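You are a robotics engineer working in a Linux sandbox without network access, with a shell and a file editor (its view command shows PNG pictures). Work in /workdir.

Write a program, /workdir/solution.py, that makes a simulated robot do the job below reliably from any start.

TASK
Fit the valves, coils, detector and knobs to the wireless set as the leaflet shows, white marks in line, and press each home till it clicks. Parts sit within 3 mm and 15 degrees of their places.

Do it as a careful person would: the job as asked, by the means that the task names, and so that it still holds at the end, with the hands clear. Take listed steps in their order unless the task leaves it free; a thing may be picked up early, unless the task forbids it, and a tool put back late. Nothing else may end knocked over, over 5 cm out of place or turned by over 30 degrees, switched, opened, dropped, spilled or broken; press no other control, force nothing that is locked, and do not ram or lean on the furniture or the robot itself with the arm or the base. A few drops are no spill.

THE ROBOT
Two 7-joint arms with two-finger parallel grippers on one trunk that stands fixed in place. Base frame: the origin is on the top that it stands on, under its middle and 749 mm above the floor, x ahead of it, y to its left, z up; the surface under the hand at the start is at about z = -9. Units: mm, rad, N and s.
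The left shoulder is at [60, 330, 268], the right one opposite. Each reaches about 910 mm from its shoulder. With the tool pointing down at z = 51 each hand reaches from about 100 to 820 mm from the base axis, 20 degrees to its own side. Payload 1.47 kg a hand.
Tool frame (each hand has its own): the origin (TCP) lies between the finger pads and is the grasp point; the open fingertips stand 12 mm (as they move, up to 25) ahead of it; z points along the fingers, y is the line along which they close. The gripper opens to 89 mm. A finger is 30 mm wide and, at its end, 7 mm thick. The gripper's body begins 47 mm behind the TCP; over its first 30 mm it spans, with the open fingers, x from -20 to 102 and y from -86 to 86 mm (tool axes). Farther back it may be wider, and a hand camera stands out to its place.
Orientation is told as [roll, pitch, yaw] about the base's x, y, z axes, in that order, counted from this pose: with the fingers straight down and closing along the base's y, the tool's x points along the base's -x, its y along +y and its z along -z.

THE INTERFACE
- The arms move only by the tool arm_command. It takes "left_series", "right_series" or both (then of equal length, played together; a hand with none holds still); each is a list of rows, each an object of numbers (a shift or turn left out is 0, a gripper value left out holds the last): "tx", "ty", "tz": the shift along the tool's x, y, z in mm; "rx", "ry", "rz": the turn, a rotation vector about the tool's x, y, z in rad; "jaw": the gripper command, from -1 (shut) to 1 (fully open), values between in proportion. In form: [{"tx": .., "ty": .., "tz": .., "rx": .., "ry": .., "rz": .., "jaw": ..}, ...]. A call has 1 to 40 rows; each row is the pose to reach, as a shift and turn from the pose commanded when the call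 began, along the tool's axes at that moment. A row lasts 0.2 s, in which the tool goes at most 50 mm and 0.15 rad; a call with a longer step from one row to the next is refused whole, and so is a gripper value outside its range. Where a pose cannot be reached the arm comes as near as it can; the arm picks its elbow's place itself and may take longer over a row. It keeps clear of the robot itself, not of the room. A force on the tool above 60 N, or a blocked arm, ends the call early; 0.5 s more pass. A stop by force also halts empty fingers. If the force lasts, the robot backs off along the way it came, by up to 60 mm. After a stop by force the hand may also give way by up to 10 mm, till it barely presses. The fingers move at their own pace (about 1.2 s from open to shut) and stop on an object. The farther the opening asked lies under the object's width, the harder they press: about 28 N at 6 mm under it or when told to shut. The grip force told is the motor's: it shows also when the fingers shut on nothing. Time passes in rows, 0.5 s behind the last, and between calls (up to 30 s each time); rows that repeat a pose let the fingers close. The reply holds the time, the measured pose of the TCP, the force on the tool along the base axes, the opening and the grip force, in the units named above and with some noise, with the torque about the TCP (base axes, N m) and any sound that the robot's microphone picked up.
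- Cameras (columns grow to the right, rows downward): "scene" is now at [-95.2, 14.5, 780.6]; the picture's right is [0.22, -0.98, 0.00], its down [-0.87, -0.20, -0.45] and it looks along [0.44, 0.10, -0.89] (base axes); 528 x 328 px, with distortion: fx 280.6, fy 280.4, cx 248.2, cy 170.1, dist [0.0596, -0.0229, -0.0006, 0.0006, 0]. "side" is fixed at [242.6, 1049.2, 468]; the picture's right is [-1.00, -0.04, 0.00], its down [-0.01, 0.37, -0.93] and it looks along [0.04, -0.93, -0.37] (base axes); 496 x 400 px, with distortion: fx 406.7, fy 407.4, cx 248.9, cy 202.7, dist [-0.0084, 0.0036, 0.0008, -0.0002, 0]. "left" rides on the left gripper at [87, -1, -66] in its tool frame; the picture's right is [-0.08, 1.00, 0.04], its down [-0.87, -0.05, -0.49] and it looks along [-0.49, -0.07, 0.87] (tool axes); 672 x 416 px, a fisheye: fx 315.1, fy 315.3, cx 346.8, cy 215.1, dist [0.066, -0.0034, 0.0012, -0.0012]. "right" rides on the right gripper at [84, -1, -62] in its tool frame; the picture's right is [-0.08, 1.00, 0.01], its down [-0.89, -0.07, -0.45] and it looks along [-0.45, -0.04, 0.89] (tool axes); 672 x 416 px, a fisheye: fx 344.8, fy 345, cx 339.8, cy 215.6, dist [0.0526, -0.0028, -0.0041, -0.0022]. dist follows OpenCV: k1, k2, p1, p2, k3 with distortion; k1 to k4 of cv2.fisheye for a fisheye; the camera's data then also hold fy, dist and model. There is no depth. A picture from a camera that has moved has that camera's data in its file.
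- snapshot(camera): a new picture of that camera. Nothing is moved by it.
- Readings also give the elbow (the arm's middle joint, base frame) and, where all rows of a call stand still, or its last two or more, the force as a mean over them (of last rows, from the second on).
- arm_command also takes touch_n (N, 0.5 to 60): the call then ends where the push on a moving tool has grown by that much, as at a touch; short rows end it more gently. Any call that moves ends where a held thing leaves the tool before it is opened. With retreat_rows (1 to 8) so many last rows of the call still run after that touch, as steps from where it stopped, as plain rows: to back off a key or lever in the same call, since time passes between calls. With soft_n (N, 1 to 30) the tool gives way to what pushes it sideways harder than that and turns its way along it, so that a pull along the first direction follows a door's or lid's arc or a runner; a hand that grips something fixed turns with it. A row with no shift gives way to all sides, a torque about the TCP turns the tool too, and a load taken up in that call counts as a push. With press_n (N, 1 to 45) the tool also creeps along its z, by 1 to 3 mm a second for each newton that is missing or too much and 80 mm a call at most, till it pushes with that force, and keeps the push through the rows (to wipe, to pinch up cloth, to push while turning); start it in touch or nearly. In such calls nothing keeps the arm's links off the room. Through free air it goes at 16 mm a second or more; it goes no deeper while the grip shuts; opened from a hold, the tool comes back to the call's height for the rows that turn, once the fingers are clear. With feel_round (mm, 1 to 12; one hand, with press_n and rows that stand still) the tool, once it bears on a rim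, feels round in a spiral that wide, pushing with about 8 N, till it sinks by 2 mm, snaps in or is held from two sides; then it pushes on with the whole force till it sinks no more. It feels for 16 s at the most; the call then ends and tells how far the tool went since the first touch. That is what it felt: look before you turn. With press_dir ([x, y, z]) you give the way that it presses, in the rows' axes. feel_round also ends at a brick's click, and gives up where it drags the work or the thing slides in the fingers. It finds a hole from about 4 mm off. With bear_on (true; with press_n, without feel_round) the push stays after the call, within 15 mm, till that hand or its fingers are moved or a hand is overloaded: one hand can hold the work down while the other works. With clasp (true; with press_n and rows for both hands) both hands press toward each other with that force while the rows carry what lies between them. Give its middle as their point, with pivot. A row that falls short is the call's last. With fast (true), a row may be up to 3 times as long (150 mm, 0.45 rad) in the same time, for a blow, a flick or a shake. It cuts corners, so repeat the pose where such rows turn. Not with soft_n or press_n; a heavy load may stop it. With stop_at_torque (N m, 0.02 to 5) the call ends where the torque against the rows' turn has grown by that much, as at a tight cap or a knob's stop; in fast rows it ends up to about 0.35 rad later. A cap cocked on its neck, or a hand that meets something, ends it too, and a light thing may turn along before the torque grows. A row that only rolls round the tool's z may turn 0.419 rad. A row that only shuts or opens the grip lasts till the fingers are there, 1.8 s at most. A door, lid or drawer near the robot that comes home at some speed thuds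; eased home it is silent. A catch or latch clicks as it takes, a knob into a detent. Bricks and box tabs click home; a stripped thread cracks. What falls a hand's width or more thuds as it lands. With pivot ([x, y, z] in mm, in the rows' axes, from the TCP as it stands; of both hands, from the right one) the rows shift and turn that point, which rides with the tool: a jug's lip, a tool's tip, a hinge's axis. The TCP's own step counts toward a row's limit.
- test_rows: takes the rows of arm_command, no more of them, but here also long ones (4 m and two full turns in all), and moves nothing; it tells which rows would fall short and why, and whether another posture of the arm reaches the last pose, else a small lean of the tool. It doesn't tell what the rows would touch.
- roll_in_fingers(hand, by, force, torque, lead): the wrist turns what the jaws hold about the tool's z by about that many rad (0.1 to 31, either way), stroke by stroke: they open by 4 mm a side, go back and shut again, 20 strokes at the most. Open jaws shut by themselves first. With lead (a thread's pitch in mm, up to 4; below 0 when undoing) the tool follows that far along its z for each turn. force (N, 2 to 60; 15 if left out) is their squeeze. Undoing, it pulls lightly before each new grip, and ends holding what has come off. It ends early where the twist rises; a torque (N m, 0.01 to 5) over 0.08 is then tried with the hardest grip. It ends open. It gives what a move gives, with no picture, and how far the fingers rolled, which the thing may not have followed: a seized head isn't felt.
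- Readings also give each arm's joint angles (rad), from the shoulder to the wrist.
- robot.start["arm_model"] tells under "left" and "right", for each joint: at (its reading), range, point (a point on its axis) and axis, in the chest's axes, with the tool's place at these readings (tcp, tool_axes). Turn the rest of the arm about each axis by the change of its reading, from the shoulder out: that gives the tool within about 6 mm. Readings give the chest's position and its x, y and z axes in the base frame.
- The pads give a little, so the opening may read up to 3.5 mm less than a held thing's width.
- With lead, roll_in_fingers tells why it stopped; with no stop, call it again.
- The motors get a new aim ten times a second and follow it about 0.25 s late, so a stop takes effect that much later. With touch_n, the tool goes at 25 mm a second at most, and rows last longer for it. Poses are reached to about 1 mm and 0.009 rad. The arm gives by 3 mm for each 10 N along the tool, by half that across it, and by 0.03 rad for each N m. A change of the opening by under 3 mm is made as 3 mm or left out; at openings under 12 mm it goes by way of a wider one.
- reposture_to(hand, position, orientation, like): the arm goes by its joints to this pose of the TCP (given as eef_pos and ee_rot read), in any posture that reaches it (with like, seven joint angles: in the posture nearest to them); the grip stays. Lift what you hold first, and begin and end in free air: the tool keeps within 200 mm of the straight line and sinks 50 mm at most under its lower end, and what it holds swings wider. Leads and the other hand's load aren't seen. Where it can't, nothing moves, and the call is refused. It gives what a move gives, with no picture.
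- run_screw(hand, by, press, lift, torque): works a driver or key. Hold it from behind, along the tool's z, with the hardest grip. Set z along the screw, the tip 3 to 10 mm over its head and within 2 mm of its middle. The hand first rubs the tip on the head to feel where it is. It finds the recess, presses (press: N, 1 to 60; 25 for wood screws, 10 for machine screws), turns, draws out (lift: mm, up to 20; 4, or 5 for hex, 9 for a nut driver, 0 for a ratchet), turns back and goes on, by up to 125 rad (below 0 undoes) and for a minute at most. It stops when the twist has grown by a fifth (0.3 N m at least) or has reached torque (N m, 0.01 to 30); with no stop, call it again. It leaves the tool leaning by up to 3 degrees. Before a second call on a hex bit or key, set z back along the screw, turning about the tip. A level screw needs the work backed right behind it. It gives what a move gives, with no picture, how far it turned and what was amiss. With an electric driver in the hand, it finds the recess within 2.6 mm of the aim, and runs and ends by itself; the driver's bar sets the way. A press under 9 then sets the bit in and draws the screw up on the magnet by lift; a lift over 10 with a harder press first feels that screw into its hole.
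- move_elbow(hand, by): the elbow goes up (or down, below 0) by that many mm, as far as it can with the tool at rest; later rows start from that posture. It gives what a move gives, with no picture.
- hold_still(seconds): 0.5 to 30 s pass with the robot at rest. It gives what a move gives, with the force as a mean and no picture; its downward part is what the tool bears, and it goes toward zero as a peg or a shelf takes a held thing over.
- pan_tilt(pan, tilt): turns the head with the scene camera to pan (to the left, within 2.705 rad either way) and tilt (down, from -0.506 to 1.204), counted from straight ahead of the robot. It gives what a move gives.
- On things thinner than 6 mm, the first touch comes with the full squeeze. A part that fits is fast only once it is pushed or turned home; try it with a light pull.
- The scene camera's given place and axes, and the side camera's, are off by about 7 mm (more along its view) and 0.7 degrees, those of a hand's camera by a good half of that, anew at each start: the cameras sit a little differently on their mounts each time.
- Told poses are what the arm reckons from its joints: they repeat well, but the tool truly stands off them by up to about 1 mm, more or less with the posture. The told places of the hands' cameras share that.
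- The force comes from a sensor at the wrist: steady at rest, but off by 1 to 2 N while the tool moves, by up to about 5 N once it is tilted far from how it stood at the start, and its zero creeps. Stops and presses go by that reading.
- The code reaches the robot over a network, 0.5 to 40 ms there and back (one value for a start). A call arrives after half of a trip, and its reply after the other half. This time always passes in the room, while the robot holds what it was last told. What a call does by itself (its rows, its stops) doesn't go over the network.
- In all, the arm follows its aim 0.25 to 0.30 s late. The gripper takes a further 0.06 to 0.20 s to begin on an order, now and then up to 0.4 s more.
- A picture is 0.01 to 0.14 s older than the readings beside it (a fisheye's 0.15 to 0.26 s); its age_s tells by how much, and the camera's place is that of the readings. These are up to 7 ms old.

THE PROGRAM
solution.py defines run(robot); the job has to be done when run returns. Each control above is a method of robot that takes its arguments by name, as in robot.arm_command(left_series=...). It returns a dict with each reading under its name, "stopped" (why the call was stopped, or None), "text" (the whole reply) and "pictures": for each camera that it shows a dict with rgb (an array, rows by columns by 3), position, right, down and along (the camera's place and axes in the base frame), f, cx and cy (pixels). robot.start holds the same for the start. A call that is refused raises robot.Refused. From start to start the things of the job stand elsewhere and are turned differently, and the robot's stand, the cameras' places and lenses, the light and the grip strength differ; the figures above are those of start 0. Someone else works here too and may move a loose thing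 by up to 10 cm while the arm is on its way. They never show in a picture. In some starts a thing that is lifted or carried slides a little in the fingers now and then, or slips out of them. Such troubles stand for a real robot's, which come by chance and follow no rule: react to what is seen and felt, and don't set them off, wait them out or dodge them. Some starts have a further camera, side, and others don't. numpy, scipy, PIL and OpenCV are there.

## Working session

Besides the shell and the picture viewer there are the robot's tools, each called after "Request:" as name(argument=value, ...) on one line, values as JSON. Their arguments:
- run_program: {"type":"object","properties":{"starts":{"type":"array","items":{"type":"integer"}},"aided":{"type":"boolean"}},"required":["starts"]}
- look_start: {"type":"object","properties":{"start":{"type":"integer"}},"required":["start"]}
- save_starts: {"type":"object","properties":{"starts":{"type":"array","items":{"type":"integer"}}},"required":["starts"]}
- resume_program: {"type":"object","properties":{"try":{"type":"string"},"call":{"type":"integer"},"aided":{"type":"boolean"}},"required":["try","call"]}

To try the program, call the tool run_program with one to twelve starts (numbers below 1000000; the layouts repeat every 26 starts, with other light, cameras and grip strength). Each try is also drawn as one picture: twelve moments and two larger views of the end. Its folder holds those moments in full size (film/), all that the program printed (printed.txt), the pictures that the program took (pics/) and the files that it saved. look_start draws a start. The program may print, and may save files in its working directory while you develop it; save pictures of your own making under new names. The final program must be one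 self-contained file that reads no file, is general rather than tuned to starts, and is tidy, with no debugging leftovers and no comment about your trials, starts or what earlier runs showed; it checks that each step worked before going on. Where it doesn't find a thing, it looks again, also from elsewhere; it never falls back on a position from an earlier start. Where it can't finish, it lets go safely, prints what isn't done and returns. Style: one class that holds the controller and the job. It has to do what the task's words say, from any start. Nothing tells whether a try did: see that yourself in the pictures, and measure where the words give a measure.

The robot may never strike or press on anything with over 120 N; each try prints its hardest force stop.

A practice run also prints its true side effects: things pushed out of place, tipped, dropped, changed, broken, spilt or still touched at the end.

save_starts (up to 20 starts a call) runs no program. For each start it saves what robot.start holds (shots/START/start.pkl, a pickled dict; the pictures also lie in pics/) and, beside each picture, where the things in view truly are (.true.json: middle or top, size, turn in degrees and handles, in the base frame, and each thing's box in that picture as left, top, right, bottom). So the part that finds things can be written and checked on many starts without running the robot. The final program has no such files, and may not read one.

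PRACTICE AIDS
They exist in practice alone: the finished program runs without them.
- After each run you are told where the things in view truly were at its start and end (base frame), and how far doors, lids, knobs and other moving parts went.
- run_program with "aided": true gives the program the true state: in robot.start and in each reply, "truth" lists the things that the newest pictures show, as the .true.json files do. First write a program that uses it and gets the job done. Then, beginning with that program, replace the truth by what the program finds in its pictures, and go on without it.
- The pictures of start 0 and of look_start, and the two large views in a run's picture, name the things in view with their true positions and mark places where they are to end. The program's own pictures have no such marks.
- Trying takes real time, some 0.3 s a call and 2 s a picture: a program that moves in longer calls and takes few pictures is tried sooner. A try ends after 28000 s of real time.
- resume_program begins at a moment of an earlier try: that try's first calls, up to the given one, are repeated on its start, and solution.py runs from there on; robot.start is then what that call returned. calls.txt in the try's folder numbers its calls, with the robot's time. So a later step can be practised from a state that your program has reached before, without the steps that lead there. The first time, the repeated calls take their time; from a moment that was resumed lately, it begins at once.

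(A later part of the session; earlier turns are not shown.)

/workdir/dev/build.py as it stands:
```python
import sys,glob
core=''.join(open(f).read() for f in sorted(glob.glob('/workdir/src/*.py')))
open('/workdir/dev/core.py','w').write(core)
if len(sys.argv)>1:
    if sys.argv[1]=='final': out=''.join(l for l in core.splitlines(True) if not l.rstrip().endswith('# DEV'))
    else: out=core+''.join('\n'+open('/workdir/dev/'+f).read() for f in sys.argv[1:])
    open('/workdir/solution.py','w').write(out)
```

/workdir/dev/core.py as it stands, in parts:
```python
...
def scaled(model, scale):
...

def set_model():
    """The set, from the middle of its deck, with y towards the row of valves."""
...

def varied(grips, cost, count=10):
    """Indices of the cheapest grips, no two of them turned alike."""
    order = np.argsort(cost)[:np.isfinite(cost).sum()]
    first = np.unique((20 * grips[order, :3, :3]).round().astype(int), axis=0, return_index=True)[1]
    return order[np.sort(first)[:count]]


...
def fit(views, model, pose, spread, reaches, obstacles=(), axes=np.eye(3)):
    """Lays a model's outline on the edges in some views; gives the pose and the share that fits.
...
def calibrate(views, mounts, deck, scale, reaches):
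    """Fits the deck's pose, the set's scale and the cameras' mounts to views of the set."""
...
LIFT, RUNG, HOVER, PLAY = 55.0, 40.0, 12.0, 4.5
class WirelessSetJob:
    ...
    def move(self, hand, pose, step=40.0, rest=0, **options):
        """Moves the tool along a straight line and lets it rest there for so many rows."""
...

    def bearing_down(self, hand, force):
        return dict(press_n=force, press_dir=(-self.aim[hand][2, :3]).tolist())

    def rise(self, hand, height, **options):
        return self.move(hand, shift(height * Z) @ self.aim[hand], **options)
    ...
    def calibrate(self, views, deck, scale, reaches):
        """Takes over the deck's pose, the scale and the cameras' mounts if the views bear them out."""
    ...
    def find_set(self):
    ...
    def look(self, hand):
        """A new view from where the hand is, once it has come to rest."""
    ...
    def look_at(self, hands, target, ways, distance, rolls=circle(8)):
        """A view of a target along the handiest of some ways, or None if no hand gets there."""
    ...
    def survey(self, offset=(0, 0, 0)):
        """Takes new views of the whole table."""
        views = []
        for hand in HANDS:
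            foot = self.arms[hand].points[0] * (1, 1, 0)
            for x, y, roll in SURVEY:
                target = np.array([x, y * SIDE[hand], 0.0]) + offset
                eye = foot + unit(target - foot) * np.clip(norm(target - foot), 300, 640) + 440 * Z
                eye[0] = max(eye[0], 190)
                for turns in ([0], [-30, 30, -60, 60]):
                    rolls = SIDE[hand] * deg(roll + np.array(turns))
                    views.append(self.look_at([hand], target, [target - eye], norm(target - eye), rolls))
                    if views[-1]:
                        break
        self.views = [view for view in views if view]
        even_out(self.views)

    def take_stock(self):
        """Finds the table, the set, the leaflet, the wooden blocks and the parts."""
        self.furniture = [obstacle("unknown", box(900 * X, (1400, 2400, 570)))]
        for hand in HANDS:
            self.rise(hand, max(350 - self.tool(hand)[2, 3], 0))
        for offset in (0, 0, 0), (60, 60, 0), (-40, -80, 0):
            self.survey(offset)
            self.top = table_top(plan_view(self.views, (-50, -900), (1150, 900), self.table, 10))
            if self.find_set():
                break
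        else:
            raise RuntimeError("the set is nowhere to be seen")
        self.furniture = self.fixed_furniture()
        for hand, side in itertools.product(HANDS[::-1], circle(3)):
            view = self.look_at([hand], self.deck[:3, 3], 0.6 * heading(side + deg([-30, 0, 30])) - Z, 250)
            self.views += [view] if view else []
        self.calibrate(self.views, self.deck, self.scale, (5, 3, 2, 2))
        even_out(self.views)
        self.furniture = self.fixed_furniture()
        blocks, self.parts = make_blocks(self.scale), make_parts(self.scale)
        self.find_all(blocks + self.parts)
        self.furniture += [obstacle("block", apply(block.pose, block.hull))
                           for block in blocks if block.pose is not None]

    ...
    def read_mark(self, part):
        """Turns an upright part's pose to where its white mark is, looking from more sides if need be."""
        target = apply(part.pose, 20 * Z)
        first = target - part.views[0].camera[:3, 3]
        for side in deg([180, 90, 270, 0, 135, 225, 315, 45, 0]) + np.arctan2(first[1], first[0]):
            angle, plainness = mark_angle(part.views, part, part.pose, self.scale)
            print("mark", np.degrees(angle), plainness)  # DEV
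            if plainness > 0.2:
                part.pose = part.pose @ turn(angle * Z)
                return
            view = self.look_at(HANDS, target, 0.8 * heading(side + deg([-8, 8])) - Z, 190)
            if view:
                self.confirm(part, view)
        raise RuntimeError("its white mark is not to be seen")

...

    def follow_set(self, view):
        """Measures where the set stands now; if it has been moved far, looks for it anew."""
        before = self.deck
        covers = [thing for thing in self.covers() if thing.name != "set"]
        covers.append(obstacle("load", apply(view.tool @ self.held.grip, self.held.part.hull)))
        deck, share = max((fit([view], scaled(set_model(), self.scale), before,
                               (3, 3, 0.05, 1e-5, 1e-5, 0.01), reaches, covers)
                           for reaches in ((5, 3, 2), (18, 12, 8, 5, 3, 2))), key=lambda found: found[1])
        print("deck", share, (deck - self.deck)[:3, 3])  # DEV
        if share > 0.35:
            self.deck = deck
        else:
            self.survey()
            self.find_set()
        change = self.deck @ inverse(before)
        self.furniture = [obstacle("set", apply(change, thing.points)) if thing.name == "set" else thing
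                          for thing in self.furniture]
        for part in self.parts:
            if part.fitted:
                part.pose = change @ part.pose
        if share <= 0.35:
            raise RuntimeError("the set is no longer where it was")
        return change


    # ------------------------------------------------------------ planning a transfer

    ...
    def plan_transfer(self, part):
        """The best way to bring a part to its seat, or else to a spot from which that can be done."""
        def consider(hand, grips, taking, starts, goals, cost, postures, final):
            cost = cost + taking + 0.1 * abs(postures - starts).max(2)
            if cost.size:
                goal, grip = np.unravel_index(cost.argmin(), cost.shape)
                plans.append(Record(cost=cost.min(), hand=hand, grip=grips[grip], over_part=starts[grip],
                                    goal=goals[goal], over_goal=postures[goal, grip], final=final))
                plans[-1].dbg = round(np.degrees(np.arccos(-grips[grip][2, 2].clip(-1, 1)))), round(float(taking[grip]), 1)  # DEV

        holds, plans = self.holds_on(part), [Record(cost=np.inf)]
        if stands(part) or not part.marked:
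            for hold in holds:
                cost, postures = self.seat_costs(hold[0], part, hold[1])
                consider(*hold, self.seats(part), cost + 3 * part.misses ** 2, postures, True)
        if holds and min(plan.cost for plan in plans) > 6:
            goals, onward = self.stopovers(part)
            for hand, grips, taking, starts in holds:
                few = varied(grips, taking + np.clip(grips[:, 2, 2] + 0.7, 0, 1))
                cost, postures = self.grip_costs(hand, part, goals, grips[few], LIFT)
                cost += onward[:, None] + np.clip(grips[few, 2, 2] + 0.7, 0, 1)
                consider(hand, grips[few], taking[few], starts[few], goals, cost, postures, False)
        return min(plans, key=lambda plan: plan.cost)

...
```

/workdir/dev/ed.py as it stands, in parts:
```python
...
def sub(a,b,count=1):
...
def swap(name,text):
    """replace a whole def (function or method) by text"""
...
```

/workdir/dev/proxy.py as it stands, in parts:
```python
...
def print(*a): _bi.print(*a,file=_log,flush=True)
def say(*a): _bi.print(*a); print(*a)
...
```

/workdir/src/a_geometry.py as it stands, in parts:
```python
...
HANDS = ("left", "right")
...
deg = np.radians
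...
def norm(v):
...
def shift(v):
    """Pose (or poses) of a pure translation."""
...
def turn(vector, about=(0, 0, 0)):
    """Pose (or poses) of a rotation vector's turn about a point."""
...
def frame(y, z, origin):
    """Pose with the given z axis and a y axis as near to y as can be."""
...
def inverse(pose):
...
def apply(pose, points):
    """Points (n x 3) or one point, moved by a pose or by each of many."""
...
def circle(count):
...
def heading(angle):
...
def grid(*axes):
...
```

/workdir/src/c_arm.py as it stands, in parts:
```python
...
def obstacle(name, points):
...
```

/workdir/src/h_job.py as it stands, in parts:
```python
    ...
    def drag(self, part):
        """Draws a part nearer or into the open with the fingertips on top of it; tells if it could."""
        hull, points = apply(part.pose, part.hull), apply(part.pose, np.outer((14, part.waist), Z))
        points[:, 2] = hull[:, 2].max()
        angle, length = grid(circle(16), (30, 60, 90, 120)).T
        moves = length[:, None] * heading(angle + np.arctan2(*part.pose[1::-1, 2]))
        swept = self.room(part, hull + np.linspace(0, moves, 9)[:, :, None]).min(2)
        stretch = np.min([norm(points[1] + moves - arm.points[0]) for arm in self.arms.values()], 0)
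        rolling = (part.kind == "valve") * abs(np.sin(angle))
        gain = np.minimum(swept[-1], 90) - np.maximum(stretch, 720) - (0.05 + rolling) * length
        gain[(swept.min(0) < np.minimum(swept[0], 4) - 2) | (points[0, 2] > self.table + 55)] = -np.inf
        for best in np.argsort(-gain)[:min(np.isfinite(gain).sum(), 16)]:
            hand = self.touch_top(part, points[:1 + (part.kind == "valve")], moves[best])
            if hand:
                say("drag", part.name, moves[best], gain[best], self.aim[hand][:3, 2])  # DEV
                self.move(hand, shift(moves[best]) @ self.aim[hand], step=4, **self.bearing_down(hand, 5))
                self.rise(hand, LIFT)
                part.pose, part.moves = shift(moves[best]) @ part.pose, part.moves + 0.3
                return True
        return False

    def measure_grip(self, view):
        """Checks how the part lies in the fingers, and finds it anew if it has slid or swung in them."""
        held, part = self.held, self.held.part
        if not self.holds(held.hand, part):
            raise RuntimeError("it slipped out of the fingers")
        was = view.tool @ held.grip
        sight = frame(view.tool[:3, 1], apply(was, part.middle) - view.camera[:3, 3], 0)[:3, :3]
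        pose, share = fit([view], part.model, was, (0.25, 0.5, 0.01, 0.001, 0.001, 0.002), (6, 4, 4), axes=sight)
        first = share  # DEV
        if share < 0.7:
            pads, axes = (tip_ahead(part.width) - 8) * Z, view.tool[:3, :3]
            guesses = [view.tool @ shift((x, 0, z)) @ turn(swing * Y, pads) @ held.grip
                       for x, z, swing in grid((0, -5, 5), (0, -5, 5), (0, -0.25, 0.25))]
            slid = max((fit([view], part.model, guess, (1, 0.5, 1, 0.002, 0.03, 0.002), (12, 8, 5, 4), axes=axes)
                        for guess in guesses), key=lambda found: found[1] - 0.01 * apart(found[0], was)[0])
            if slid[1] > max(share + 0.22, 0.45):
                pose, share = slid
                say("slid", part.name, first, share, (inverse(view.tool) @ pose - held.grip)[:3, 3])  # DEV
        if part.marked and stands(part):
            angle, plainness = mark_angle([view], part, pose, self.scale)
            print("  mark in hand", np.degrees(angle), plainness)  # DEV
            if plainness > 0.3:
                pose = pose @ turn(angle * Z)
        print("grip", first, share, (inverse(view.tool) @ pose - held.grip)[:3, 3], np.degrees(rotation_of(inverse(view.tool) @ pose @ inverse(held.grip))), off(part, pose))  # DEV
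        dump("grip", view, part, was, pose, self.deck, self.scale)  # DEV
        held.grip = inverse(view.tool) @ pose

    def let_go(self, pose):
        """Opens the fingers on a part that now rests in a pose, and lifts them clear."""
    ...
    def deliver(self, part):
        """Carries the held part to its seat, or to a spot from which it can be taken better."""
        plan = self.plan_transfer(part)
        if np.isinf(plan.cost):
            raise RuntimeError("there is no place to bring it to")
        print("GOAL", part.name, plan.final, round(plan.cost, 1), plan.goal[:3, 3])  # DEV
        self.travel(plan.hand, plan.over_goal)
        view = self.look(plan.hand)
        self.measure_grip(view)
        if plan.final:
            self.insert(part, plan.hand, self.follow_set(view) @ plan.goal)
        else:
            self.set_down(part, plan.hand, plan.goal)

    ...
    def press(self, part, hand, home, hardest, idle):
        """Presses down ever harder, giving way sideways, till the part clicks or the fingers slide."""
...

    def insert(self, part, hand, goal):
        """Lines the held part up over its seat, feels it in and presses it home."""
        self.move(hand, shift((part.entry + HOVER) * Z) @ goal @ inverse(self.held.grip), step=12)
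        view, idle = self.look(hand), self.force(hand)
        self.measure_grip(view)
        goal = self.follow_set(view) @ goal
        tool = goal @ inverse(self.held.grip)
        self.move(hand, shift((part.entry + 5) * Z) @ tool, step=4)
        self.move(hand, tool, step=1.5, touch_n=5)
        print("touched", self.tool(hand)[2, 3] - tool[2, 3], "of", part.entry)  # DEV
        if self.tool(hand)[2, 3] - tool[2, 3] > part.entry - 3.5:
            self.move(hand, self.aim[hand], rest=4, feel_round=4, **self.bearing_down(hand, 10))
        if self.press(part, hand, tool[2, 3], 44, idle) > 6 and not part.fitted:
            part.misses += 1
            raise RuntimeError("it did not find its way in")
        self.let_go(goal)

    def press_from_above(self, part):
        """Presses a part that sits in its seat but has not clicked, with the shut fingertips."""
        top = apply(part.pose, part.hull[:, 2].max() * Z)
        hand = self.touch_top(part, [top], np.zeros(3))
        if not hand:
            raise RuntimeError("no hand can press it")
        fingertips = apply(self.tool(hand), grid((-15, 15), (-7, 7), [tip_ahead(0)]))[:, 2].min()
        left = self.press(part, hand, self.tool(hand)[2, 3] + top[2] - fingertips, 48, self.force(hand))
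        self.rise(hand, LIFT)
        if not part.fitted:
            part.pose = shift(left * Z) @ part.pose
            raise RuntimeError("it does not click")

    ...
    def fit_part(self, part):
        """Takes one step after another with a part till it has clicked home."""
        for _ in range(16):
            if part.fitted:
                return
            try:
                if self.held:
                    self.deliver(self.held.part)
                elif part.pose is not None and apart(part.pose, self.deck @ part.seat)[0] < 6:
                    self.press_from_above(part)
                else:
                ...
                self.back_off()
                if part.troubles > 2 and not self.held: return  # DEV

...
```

```bash
cd /workdir/dev; cat > tmp.py <<'EOF'
from ed import *
swap('.press','''    def press(self, part, hand, home, idle):
        """Presses down ever harder, giving way sideways, till the part clicks or the fingers slide.

        Gives how far the tool has stayed above the height at which the part would be home.
        """
        for _ in range(30):
            force = self.force(hand) - idle
            left = self.tool(hand)[2, 3] - home
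            if part.fitted or left < -4.5 or force[2] > (48 if left < 7 else 22):
                break
            if self.move(hand, shift(np.r_[0.15 * force[:2], -1.5]) @ self.aim[hand], rest=2):
                break
        say("PRESS", part.name, part.fitted, round(force[2]), round(left, 1)) if not part.fitted else print("PRESS", part.name, force, left)  # DEV
        self.move(hand, self.tool(hand), step=4)
        return left

    def line_up(self, hand, tool):
        """Brings the tool to a pose close by, making up for what the arm falls short."""
        for _ in range(3):
            self.move(hand, tool, step=4, rest=1)
            self.aim[hand] = self.tool(hand)
            if norm((self.aim[hand] - tool)[:2, 3]) < 0.5:
                break

    def feel_in(self, part, hand, tool):
        """Sets the held part lightly on its seat, on one spot after another, till it sinks in."""
        for offset in probes() @ frame(tool[:3, 1], Z, 0)[:3, :2].T:
            self.line_up(hand, shift(offset + (part.entry + 4) * Z) @ tool)
            self.move(hand, shift(offset + (part.entry - 6) * Z) @ tool, step=1.5, touch_n=5)
            depth = part.entry + (tool - self.tool(hand))[2, 3]
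            print("probe", offset[:2], round(depth, 1))  # DEV
            if depth > 3.5:
                return True
            self.rise(hand, 5, step=4)
            if depth < -3.5:
                break
        return False
''')
swap('.insert','''    def insert(self, part, hand, goal):
        """Lines the held part up over its seat, feels it in and presses it home."""
        if part.kind == "valve":
            goal = goal @ turn(deg((0, 5, -5)[part.misses % 3]) * Z)
        self.move(hand, shift((part.entry + HOVER) * Z) @ goal @ inverse(self.held.grip), step=12, touch_n=7)
        view, idle = self.look(hand), self.force(hand)
        self.measure_grip(view)
        goal = self.follow_set(view) @ goal
        tool = goal @ inverse(self.held.grip)
        left = self.press(part, hand, tool[2, 3], idle) if self.feel_in(part, hand, tool) else part.entry
        if left > 7 and not part.fitted:
            part.misses += 1
            raise RuntimeError("it did not find its way in")
        self.let_go(goal)
''')
sub("top[2] - fingertips, 48, self.force(hand))","top[2] - fingertips, self.force(hand))")
sub('''def varied(''','''def probes():
    """Spots round the aim at which to feel for a seat: across and along the line in which the fingers close."""
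    spots = grid(range(-4, 5), range(-2, 3)) @ [[1.7, 0], [0.85, 1.5]]
    return spots[np.argsort(norm(spots * (1, 1.6)), kind="stable")[:21]]


def varied(''')
sub('''    def bearing_down(self, hand, force):
        return dict(press_n=force, press_dir=(-self.aim[hand][2, :3]).tolist())

''','')
sub("step=4, **self.bearing_down(hand, 5))","step=4, press_n=5,\n                          press_dir=(-self.aim[hand][2, :3]).tolist())")
sub("cost + 3 * part.misses ** 2","cost + 3 * max(part.misses - 1, 0) ** 2")
sub("            if plainness > 0.3:\n",'            if plainness > 0.3 and (part.kind == "valve" or np.cos(angle) < 0.95):\n')
swap('.follow_set','''    def follow_set(self, view):
        """Measures how the set has shifted; if it has been moved far, looks for it anew."""
        before = self.deck
        covers = [thing for thing in self.covers() if thing.name != "set"]
        covers.append(obstacle("load", apply(view.tool @ self.held.grip, self.held.part.hull)))
        deck, share = max((fit([view], scaled(set_model(), self.scale), before,
                               (3, 3, 0.05, 1e-5, 1e-5, 0.01), reaches, covers)
                           for reaches in ((5, 3, 2), (18, 12, 8, 5, 3, 2))), key=lambda found: found[1])
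        print("deck", share, (deck - self.deck)[:3, 3])  # DEV
        lost = share < 0.3
        if share > 0.62:
            self.deck = deck
        elif lost and not self.calibrate(self.views_of_set([view.hand]), before, self.scale, (8, 5, 3, 2)):
            self.survey()
            self.find_set()
        change = self.deck @ inverse(before)
        self.furniture = [obstacle("set", apply(change, thing.points)) if thing.name == "set" else thing
                          for thing in self.furniture]
        for part in self.parts:
            if part.fitted:
                part.pose = change @ part.pose
        if lost:
            self.held.part.misses += 1
            raise RuntimeError("the set did not show where it had stood")
        return change
''')
sub('''        for hand, side in itertools.product(HANDS[::-1], circle(3)):
            view = self.look_at([hand], self.deck[:3, 3], 0.6 * heading(side + deg([-30, 0, 30])) - Z, 250)
            self.views += [view] if view else []
''','''        self.views += self.views_of_set(HANDS[::-1])
''')
sub('''    def take_stock(self):''','''    def views_of_set(self, hands):
        views = [self.look_at([hand], self.deck[:3, 3], 0.6 * heading(side + deg([-30, 0, 30])) - Z, 250)
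                 for hand in hands for side in circle(3)]
        return [view for view in views if view]

    def take_stock(self):''')
sub('''        self.views = [view for view in views if view]
        even_out''','''        if not any(views):
            raise RuntimeError("no hand can look round")
        self.views = [view for view in views if view]
        even_out''')
sub('''            view = self.look_at(HANDS, target, 0.8 * heading(side + deg([-8, 8])) - Z, 190)
''','''            ways = np.vstack([slope * heading(side + deg([-12, 12])) - Z for slope in (0.85, 0.6)])
            view = self.look_at(HANDS, target, ways, 190)
''')
EOF
python3 tmp.py; sed -i 's/                if part.troubles > 2 and not self.held: return  # DEV/                if part.troubles > 3 and not self.held: return  # DEV\n                if part.troubles > 6: raise KeyError("stuck")  # DEV/' ../src/h_job.py; python3 build.py proxy.py x_run.py;  time OMP_NUM_THREADS=1 timeout 570 python3 t9.py 2>&1 | grep -E "NONE|DD|[lr](1[5-9]|[2-9][0-9])|Error|line"
```

```text
104 l1(15) l0 r5(45) l7(90)l2(25) l8(45) l7(59) r6(25)l0 l10(70)l0 r17(90)r7(40)l0 l7(70)r0 t16
111 l0 l0 l0 r11(90)l3(35) l5(45) l3(25) r6(25)r0 r17(115)r7(55)r0 r4(55)r0 l7(70)l0 t17
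114 r3(30) r0 r1(15) r6(90) r5(55) r8(90)r3(25) r17(115)r8(70)r0 l5(55)r0 Dl13(90)r1 Dr6(55)r0 t20
115 r0 r1 l2(30) Dr8(90) r5(70) l9(70)l3(25) l3(40)r0 l4(70)r0 l4(70)r0 r17(115)l6(25)l0 t19
116 l2(30) l1(15) l4(45) DDl11(90)l3(25) r9(35) l4(55) r4(25)r0 r4(40)r0 r17(90)r8(70)r0 r11(70)l0 t16
120 l1(15) l0 l2(30) l8(90)l3(25) l3(25) l4(45) r17(115)r10(90)r0 DD23Dr25(90)r13(90) r17(90)r10(90)r0 r4(25)r0 t21
121 r3(45) r0 l0 r4(25) r10(120)l3(25) DDDr2(25) r5(25)r0 r5(55)r0 r4(55)r1 r7(90)r1 t16
122 l0 l0 l0 r8(120)l2(25) r5(55) l3(25) l12(70)r0 r5(40)r0 r9(90)r0 l17(70)l19(70)l10(25)r0 t19
123 l0 r1(15) r5(30) l16(90)r4(35) l9(90) l4(55) r5(40)l0 r4(40)l0 l4(40)l0 r5(25)l1 t14
125 r4(15) l2(30) r0(15) l3(25) l16(117)l3(25) l2(25) l4(55)r0 r5(25)r0 r6(55)l0 r5(40)l0 t15
126 l1(15) r2(15) l0 l3(25) r5(45) r4(45) r6(70)l0 r5(55)r0 r5(55)l0 D26D28D26D30r27(115) t22
127 l0 l0 l2(30) r11(90)l3(25) r5(55) Dl9(42) l16(90)l19(70)l10(40)l0 r4(40)l0 r17(90)r8(70)r0 r5(40)l0 t21
129 l0 l0 r1(15) r14(120)r3(25) l10(117)r3(25) l3(35) r4(40)r0 r18(115)r9(90)r0 r6(55)r0 D18l19(90)r12(55)r0 t20
real	4m8.073s
user	7m53.148s
sys	0m4.064s
```

```bash
cd /workdir; wc -l src/* solution.py
```

```text
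   130 src/a_geometry.py
   182 src/b1_things.py
   353 src/b2_vision.py
   148 src/c_arm.py
     9 src/d_const.py
   271 src/e_motion.py
   262 src/f_look.py
   104 src/g_plan.py
   242 src/h_job.py
  1757 solution.py
  3458 total
```

```bash
cd /workdir; cat src/a_geometry.py src/b1_things.py
```

```text
"""Fits the knobs, the detector, the coils and the valves to the wireless set.

The hand cameras survey the table and are calibrated on the set's deck. Each part is
found by fitting its outline, taken with a grip from which it can be turned upright,
measured again in the fingers above its socket, and pressed home till it clicks.
Lengths are in mm, angles in rad; a pose is a 4 x 4 matrix.
"""
import itertools
from types import SimpleNamespace as Record

import cv2
import numpy as np
from scipy.spatial import ConvexHull, cKDTree
from scipy.spatial.transform import Rotation

HANDS = ("left", "right")
SIDE = {"left": 1, "right": -1}
OTHER = {"left": "right", "right": "left"}
X, Y, Z = np.eye(3)
FINGERS_DOWN = np.diag([-1.0, 1.0, -1.0, 1.0])
FULL_OPENING = 88.8
deg = np.radians


# ---------------------------------------------------------------- geometry

def norm(v):
    return np.linalg.norm(v, axis=-1)


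def unit(v):
    return np.asarray(v) / (norm(v)[..., None] + 1e-12)


def shift(v):
    """Pose (or poses) of a pure translation."""
    v = np.asarray(v, float)
    pose = np.tile(np.eye(4), v.shape[:-1] + (1, 1))
    pose[..., :3, 3] = v
    return pose


def turn(vector, about=(0, 0, 0)):
    """Pose (or poses) of a rotation vector's turn about a point."""
    rotation = Rotation.from_rotvec(vector).as_matrix()
    pose = shift(about - rotation @ about)
    pose[..., :3, :3] = rotation
    return pose


def frame(y, z, origin):
    """Pose with the given z axis and a y axis as near to y as can be."""
    z = unit(z)
    x = unit(np.cross(y, z))
    pose = shift(np.broadcast_to(origin, x.shape))
    pose[..., :3, :3] = np.stack(np.broadcast_arrays(x, np.cross(z, x), z), -1)
    return pose


def inverse(pose):
    return np.linalg.inv(pose)


def apply(pose, points):
    """Points (n x 3) or one point, moved by a pose or by each of many."""
    points = np.asarray(points, float)
    if points.ndim == 1:
        return pose[..., :3, :3] @ points + pose[..., :3, 3]
    return points @ np.swapaxes(pose[..., :3, :3], -1, -2) + pose[..., None, :3, 3]


def rotation_of(pose):
    return Rotation.from_matrix(pose[..., :3, :3]).as_rotvec()


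def apart(a, b, at=(0, 0, 0)):
    """Distance (of the point at) and angle between two poses."""
    return norm(apply(a, at) - apply(b, at)), norm(rotation_of(inverse(a) @ b))


def circle(count):
    return np.arange(count) * 2 * np.pi / count


def heading(angle):
    return np.stack([np.cos(angle), np.sin(angle), 0 * angle], -1)


def grid(*axes):
    return np.stack(np.meshgrid(*axes, indexing="ij"), -1).reshape(-1, len(axes)).astype(float)


def box(middle, size, bevel=0.0):
    corners = grid(*[(-0.5, 0.5)] * 3)
    cuts = 2 * bevel * (1 - np.eye(3)) if bevel else np.zeros((1, 3))
    return np.concatenate([corners * (size - cut) + middle for cut in cuts])


def lathe(profile, at=(0, 0, 0), axis=2, sides=32):
    """Corners of a body of revolution with a profile of (radius, height) pairs."""
    rings = [heading(circle(sides)) * radius + Z * height for radius, height in profile]
    return np.roll(np.concatenate(rings), axis - 2, axis=1) + at


def faces_of(points):
    """Outward planes (normal, offset) of the convex body round some points."""
    return np.unique(ConvexHull(points).equations.round(4), axis=0)


def roll_pitch_yaw(pose):
    yaw = np.arctan2(pose[1, 0], pose[0, 0])
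    rest = turn(-yaw * Z) @ pose
    return np.r_[np.arctan2(-rest[1, 2], rest[1, 1]), np.arctan2(-rest[2, 0], rest[0, 0]), yaw]


def distance_to(faces, points):
    """Distance of points from a convex body: never too large, negative inside."""
    return (points @ faces[:, :-1].T + faces[:, -1]).max(-1)


def hidden_by(faces, eye, points):
    """Which points a convex body hides from the eye."""
    rays = points - eye
    slope = rays @ faces[:, :3].T
    cross = -(faces[:, :3] @ eye + faces[:, 3]) / np.where(abs(slope) < 1e-9, 1e-9, slope)
    enter = np.where(slope < -1e-9, cross, 0).max(1)
    leave = np.where(slope < -1e-9, np.inf, cross).min(1)
    return (enter < leave) & (enter < 1 - 0.4 / norm(rays))


# ---------------------------------------------------------------- the things, at nominal size

# Lightness, red over green and yellow over blue, as logarithms against the table top.
TONE_AXES = np.float32([[0.3, 0.3, 0.3], [0.9, -0.9, 0], [0.5, 0.5, -1]])
TONES = {"white": (0.4, 0, -0.1), "black": (-0.82, 0, -0.1), "deck": (-0.55, 0, -0.12),
         "red": (-0.5, 0.85, 0.4), "yellow": (-0.25, 0.1, 1.15), "green": (-0.5, -0.7, -0.05),
         "blue": (-0.38, -0.35, -0.92), "orange": (-0.35, 0.45, 0.62), "purple": (-0.5, 0.24, -0.55),
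         "brown": (-0.52, 0.27, 0.24), "wood": (-0.07, 0.15, 0.3), "brass": (-0.25, 0.15, 0.55),
         "glass": (-0.18, 0, 0), "mirror": (-0.3, 0, -0.05), "metal": (-0.35, -0.02, -0.1),
         "tube": (-0.08, 0, -0.1), "hole": (-0.7, 0, 0)}
VALVE_SOCKETS = {"red": (-56, 44, 0), "yellow": (6, 44, 0), "green": (68, 44, 0), "blue": (130, 44, 0)}
PLUG_SOCKETS = {"white": (-56, -36, 12.7), "purple": (-125, -36, 12.7), "orange": (-125, 44, 12.7)}
DIALS = (14, -38, 0), (130, -38, 0)
SMALL_SHAFT = (72, -38, 0)
COIL_RADII = {"purple": 23, "orange": 29}
DECK_HEIGHT = 66.8


def solid(material, points, edged=True, hides=True):
    """A convex piece of a thing: edged if its outline shows, hides if it covers what is behind."""
    return Record(material=material, points=points, edged=edged,
                  faces=faces_of(points) if hides else None)


def mark(material, points):
    return solid(material, points, hides=False)


def scaled(model, scale):
    return [solid(piece.material, piece.points * scale, piece.edged, piece.faces is not None)
            for piece in model]


def set_model():
    """The set, from the middle of its deck, with y towards the row of valves."""
    model = [solid("deck", box((0, 0, -0.3), (336, 166, 0.2)), edged=False, hides=False)]
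    for colour, at in VALVE_SOCKETS.items():
        model += [mark(colour, lathe([(24.5, 0.2)], at)),
                  solid("black", lathe([(18, 0), (18, 16.2)], at, sides=16), edged=False),
                  mark("white", lathe([(18.5, 16.7)], at)), mark("black", lathe([(15.4, 16.8)], at)),
                  mark("white", box(at - 23.2 * Y + 0.4 * Z, (2.6, 13.9, 0)))]
    for colour, at in PLUG_SOCKETS.items():
        pin = 16 if colour == "white" else 9
        model.append(solid(colour, box(at - 6.35 * Z, (2 * pin + 22, 22, 12.7), 0.5)))
        model += [mark("black", lathe([(2.25, 0.05)], at + x * X, sides=12)) for x in (-pin, pin)]
    for at in DIALS:
        model.append(mark("white", np.array([(0, 23.45, 0), (-4.3, 32.2, 0), (4.3, 32.2, 0)]) + at))
        model += [mark("white", apply(turn(deg(angle) * Z), box(26 * Y, (1.2, 4.3, 0))) + at)
                  for angle in range(-120, 121, 15) if angle]
    return model


def pins(half_span):
    return [solid("brass", lathe([(2, 0), (2, -10), (1.2, -12)], x * X, sides=12))
            for x in (-half_span, half_span)]


def tuning_knob_model():
    return [solid("black", lathe([(22, 0), (22, 3), (20.5, 4.6), (14, 5.7)])),
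            solid("black", lathe([(13.6, 5.5), (13.6, 23), (12.8, 24)])),
            mark("white", box((0, 6, 24.2), (2.6, 9.5, 0))),
            mark("white", box((0, 18.2, 5.6), (2.6, 8.1, 0)))]


def small_knob_model():
    return [solid("brown", lathe([(12, 0), (12, 21.4), (8, 23.4)]))]


def detector_model():
    posts = [solid("brass", box((x, 0, 23.5), (5, 16, 19), 0.8)) for x in (-17.5, 17.5)]
    tube = solid("tube", lathe([(7, -15), (7, 15)], 24 * Z, axis=0, sides=12), edged=False)
    return [solid("black", box(7 * Z, (50, 18, 14), 0.8)), tube] + posts + pins(16)


def coil_model(colour, radius):
    middle, half = (radius + 12) * Z, 6 + radius / 15
    ring = [(radius - 0.6, -half), (radius, 1 - half), (radius, half - 1), (radius - 0.6, half)]
    holes = [mark("hole", lathe([(radius - 12, 1.01 * y)], middle, axis=1)) for y in (-half, half)]
    return [solid(colour, lathe(ring, middle, axis=1)),
            solid("black", box(7 * Z, (34, 18, 14), 0.8))] + holes + pins(9)


def valve_model(colour):
    bulb = [(13.3, 30), (17.5, 54), (18, 60), (17.8, 66), (15.6, 73), (13, 77), (8, 81), (2, 83)]
    return [solid(colour, lathe([(13.3, 0), (14.8, 1.5), (14.8, 30)])),
            solid("mirror", lathe(bulb[4:], sides=24), edged=False),
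            solid("metal", lathe([(6.8, 43), (6.8, 69)], sides=12)),
            mark("glass", lathe(bulb, sides=24))]


def resting(hull, tilt, turns, height=0.0):
    """Poses in which a thing rests at a height, so tilted, with its middle over the origin."""
    tipped = turn(deg(tilt) * X)
    points = apply(tipped, hull)
    foot = np.r_[(points.min(0) + points.max(0))[:2] / 2, points[:, 2].min() - height]
    return turn(np.outer(turns, Z)) @ shift(-foot) @ tipped


def make_thing(name, model, scale, rests, **more):
    model = scaled(model, scale)
    points = np.concatenate([piece.points for piece in model])
    outward = unit(grid(*[(-1, -0.4, 0, 0.4, 1)] * 3))
    hull = points[np.unique((points @ outward.T).argmax(0))]
    return Record(name=name, model=model, hull=hull, middle=(hull.min(0) + hull.max(0)) / 2,
                  rests=[resting(hull, *rest) for rest in rests], pose=None, **more)


def stands(thing):
    return thing.pose[2, 2] > 0.9


def make_blocks(scale):
    turns = circle(30) / 2
    return [make_thing("valve block", [solid("wood", box(0, (125, 130, 12)))], scale, [(0, turns)]),
            make_thing("coil block", [solid("wood", box(0, (150, 80, 20)))], scale,
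                       [(0, turns), (90, turns)])]


def grips_for(model, width, waist, sides, leans, bites, twists=(0,)):
    """Tool poses in a part's frame that grip its waist, and a cost for how poor a grip each is."""
    lean, twist, bite, slide = grid(deg(leans), deg(twists), bites, (-10, -5, 0, 5, 10)).T[..., None]
    tip = tip_ahead(width)
    poses = (shift(waist * Z) @ turn(twist * Y) @ turn(lean * X) @ frame(X, -Z, 0)
             @ shift(slide * X + (bite - tip) * Z))
    pads = grid(np.linspace(-15, 15, 7), (-width / 2 - 2, width / 2 + 2), tip - np.arange(0, 30, 5))
    palm = grid((-18, 0, 18), (-20, 0, 20), [-45])
    points = apply(poses, np.r_[pads, palm])
    bodies = [faces_of(piece.points) for piece in model if np.ptp(piece.points, axis=0).min() > 0]
    free = np.all([distance_to(faces, points).min(1) > 1.5 for faces in bodies], 0)
    cost = 0.004 * slide ** 2 + 0.03 * (max(bites) - bite) ** 2 + abs(twist)
    poses = turn(np.outer(circle(sides), Z))[:, None] @ poses[free]
    return Record(poses=poses.reshape(-1, 4, 4), cost=np.tile(cost[free, 0], sides))


def fingertip_poses():
    """Tool poses in which the shut fingertips touch the origin from above."""
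    leans = turn(deg(grid((0, -20, 20), (0, -20, 20, -40, 40, -55, 55), [0])))
    poses = (frame(heading(circle(12)), -Z, 0)[:, None] @ leans).reshape(-1, 4, 4)
    return poses @ shift(np.sign(poses[:, 2, :3].round(2)) * (15, 7, tip_ahead(0)))


def probes():
    """Spots round the aim at which to feel for a seat: across and along the line in which the fingers close."""
    spots = grid(range(-4, 5), range(-2, 3)) @ [[1.7, 0], [0.85, 1.5]]
    return spots[np.argsort(norm(spots * (1, 1.6)), kind="stable")[:21]]


def varied(grips, cost, count=10):
    """Indices of the cheapest grips, no two of them turned alike."""
    order = np.argsort(cost)[:np.isfinite(cost).sum()]
    first = np.unique((20 * grips[order, :3, :3]).round().astype(int), axis=0, return_index=True)[1]
    return order[np.sort(first)[:count]]


def make_parts(scale):
    """The parts in the leaflet's order, each with its seat on the deck and how deep it enters."""
    def part(name, model, rests, seat, entry, width, waist, *ways):
        kind = name.split()[1]
        thing = make_thing(name, model, scale, rests, kind=kind, seat=shift(scale * np.array(seat)),
                           entry=scale * entry, width=scale * width, waist=scale * waist,
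                           fitted=False, moves=0, misses=0,
                           marked=kind == "valve" or name == "tuning knob")
        thing.grips = grips_for(thing.model, thing.width, thing.waist, *ways)
        return thing

    upright = [(0, [0])]
    in_block = [(0, circle(12) / 2, 8 * scale)]
    knob_ways = 12, (-45, -30, -15, 0, 15, 30, 45), (-1, 1, 3, 5, 7)
    plug_ways = 2, (-120, -90, -70, -55, -45, -35, -25, 0, 25, 55, 70, 90, 120), (4, 7, 10)
    valve_ways = 24, (-115, -90, -70, -55, -40, -25, 0, 25, 45, 70, 90, 115), (3, 7, 11)
    parts = [part("tuning knob", tuning_knob_model(), upright, at + Z, 13.3, 27, 16, *knob_ways)
             for at in DIALS]
    parts += [part("small knob", small_knob_model(), upright, SMALL_SHAFT + Z, 13.3, 24, 14, *knob_ways),
              part("crystal detector", detector_model(), [(90, circle(24))] + in_block,
                   PLUG_SOCKETS["white"], 12, 40, 26, *plug_ways)]
    parts += [part(colour + " coil", coil_model(colour, radius), [(91.2, circle(24))] + in_block,
                   PLUG_SOCKETS[colour], 12, 2 * radius, radius + 12, *plug_ways, (0, -25, 25, -50, 50))
              for colour, radius in COIL_RADII.items()]
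    return parts + [part(colour + " valve", valve_model(colour), [(87, circle(24))] + upright, at, 16.7,
                         36, 61, *valve_ways) for colour, at in VALVE_SOCKETS.items()]
```

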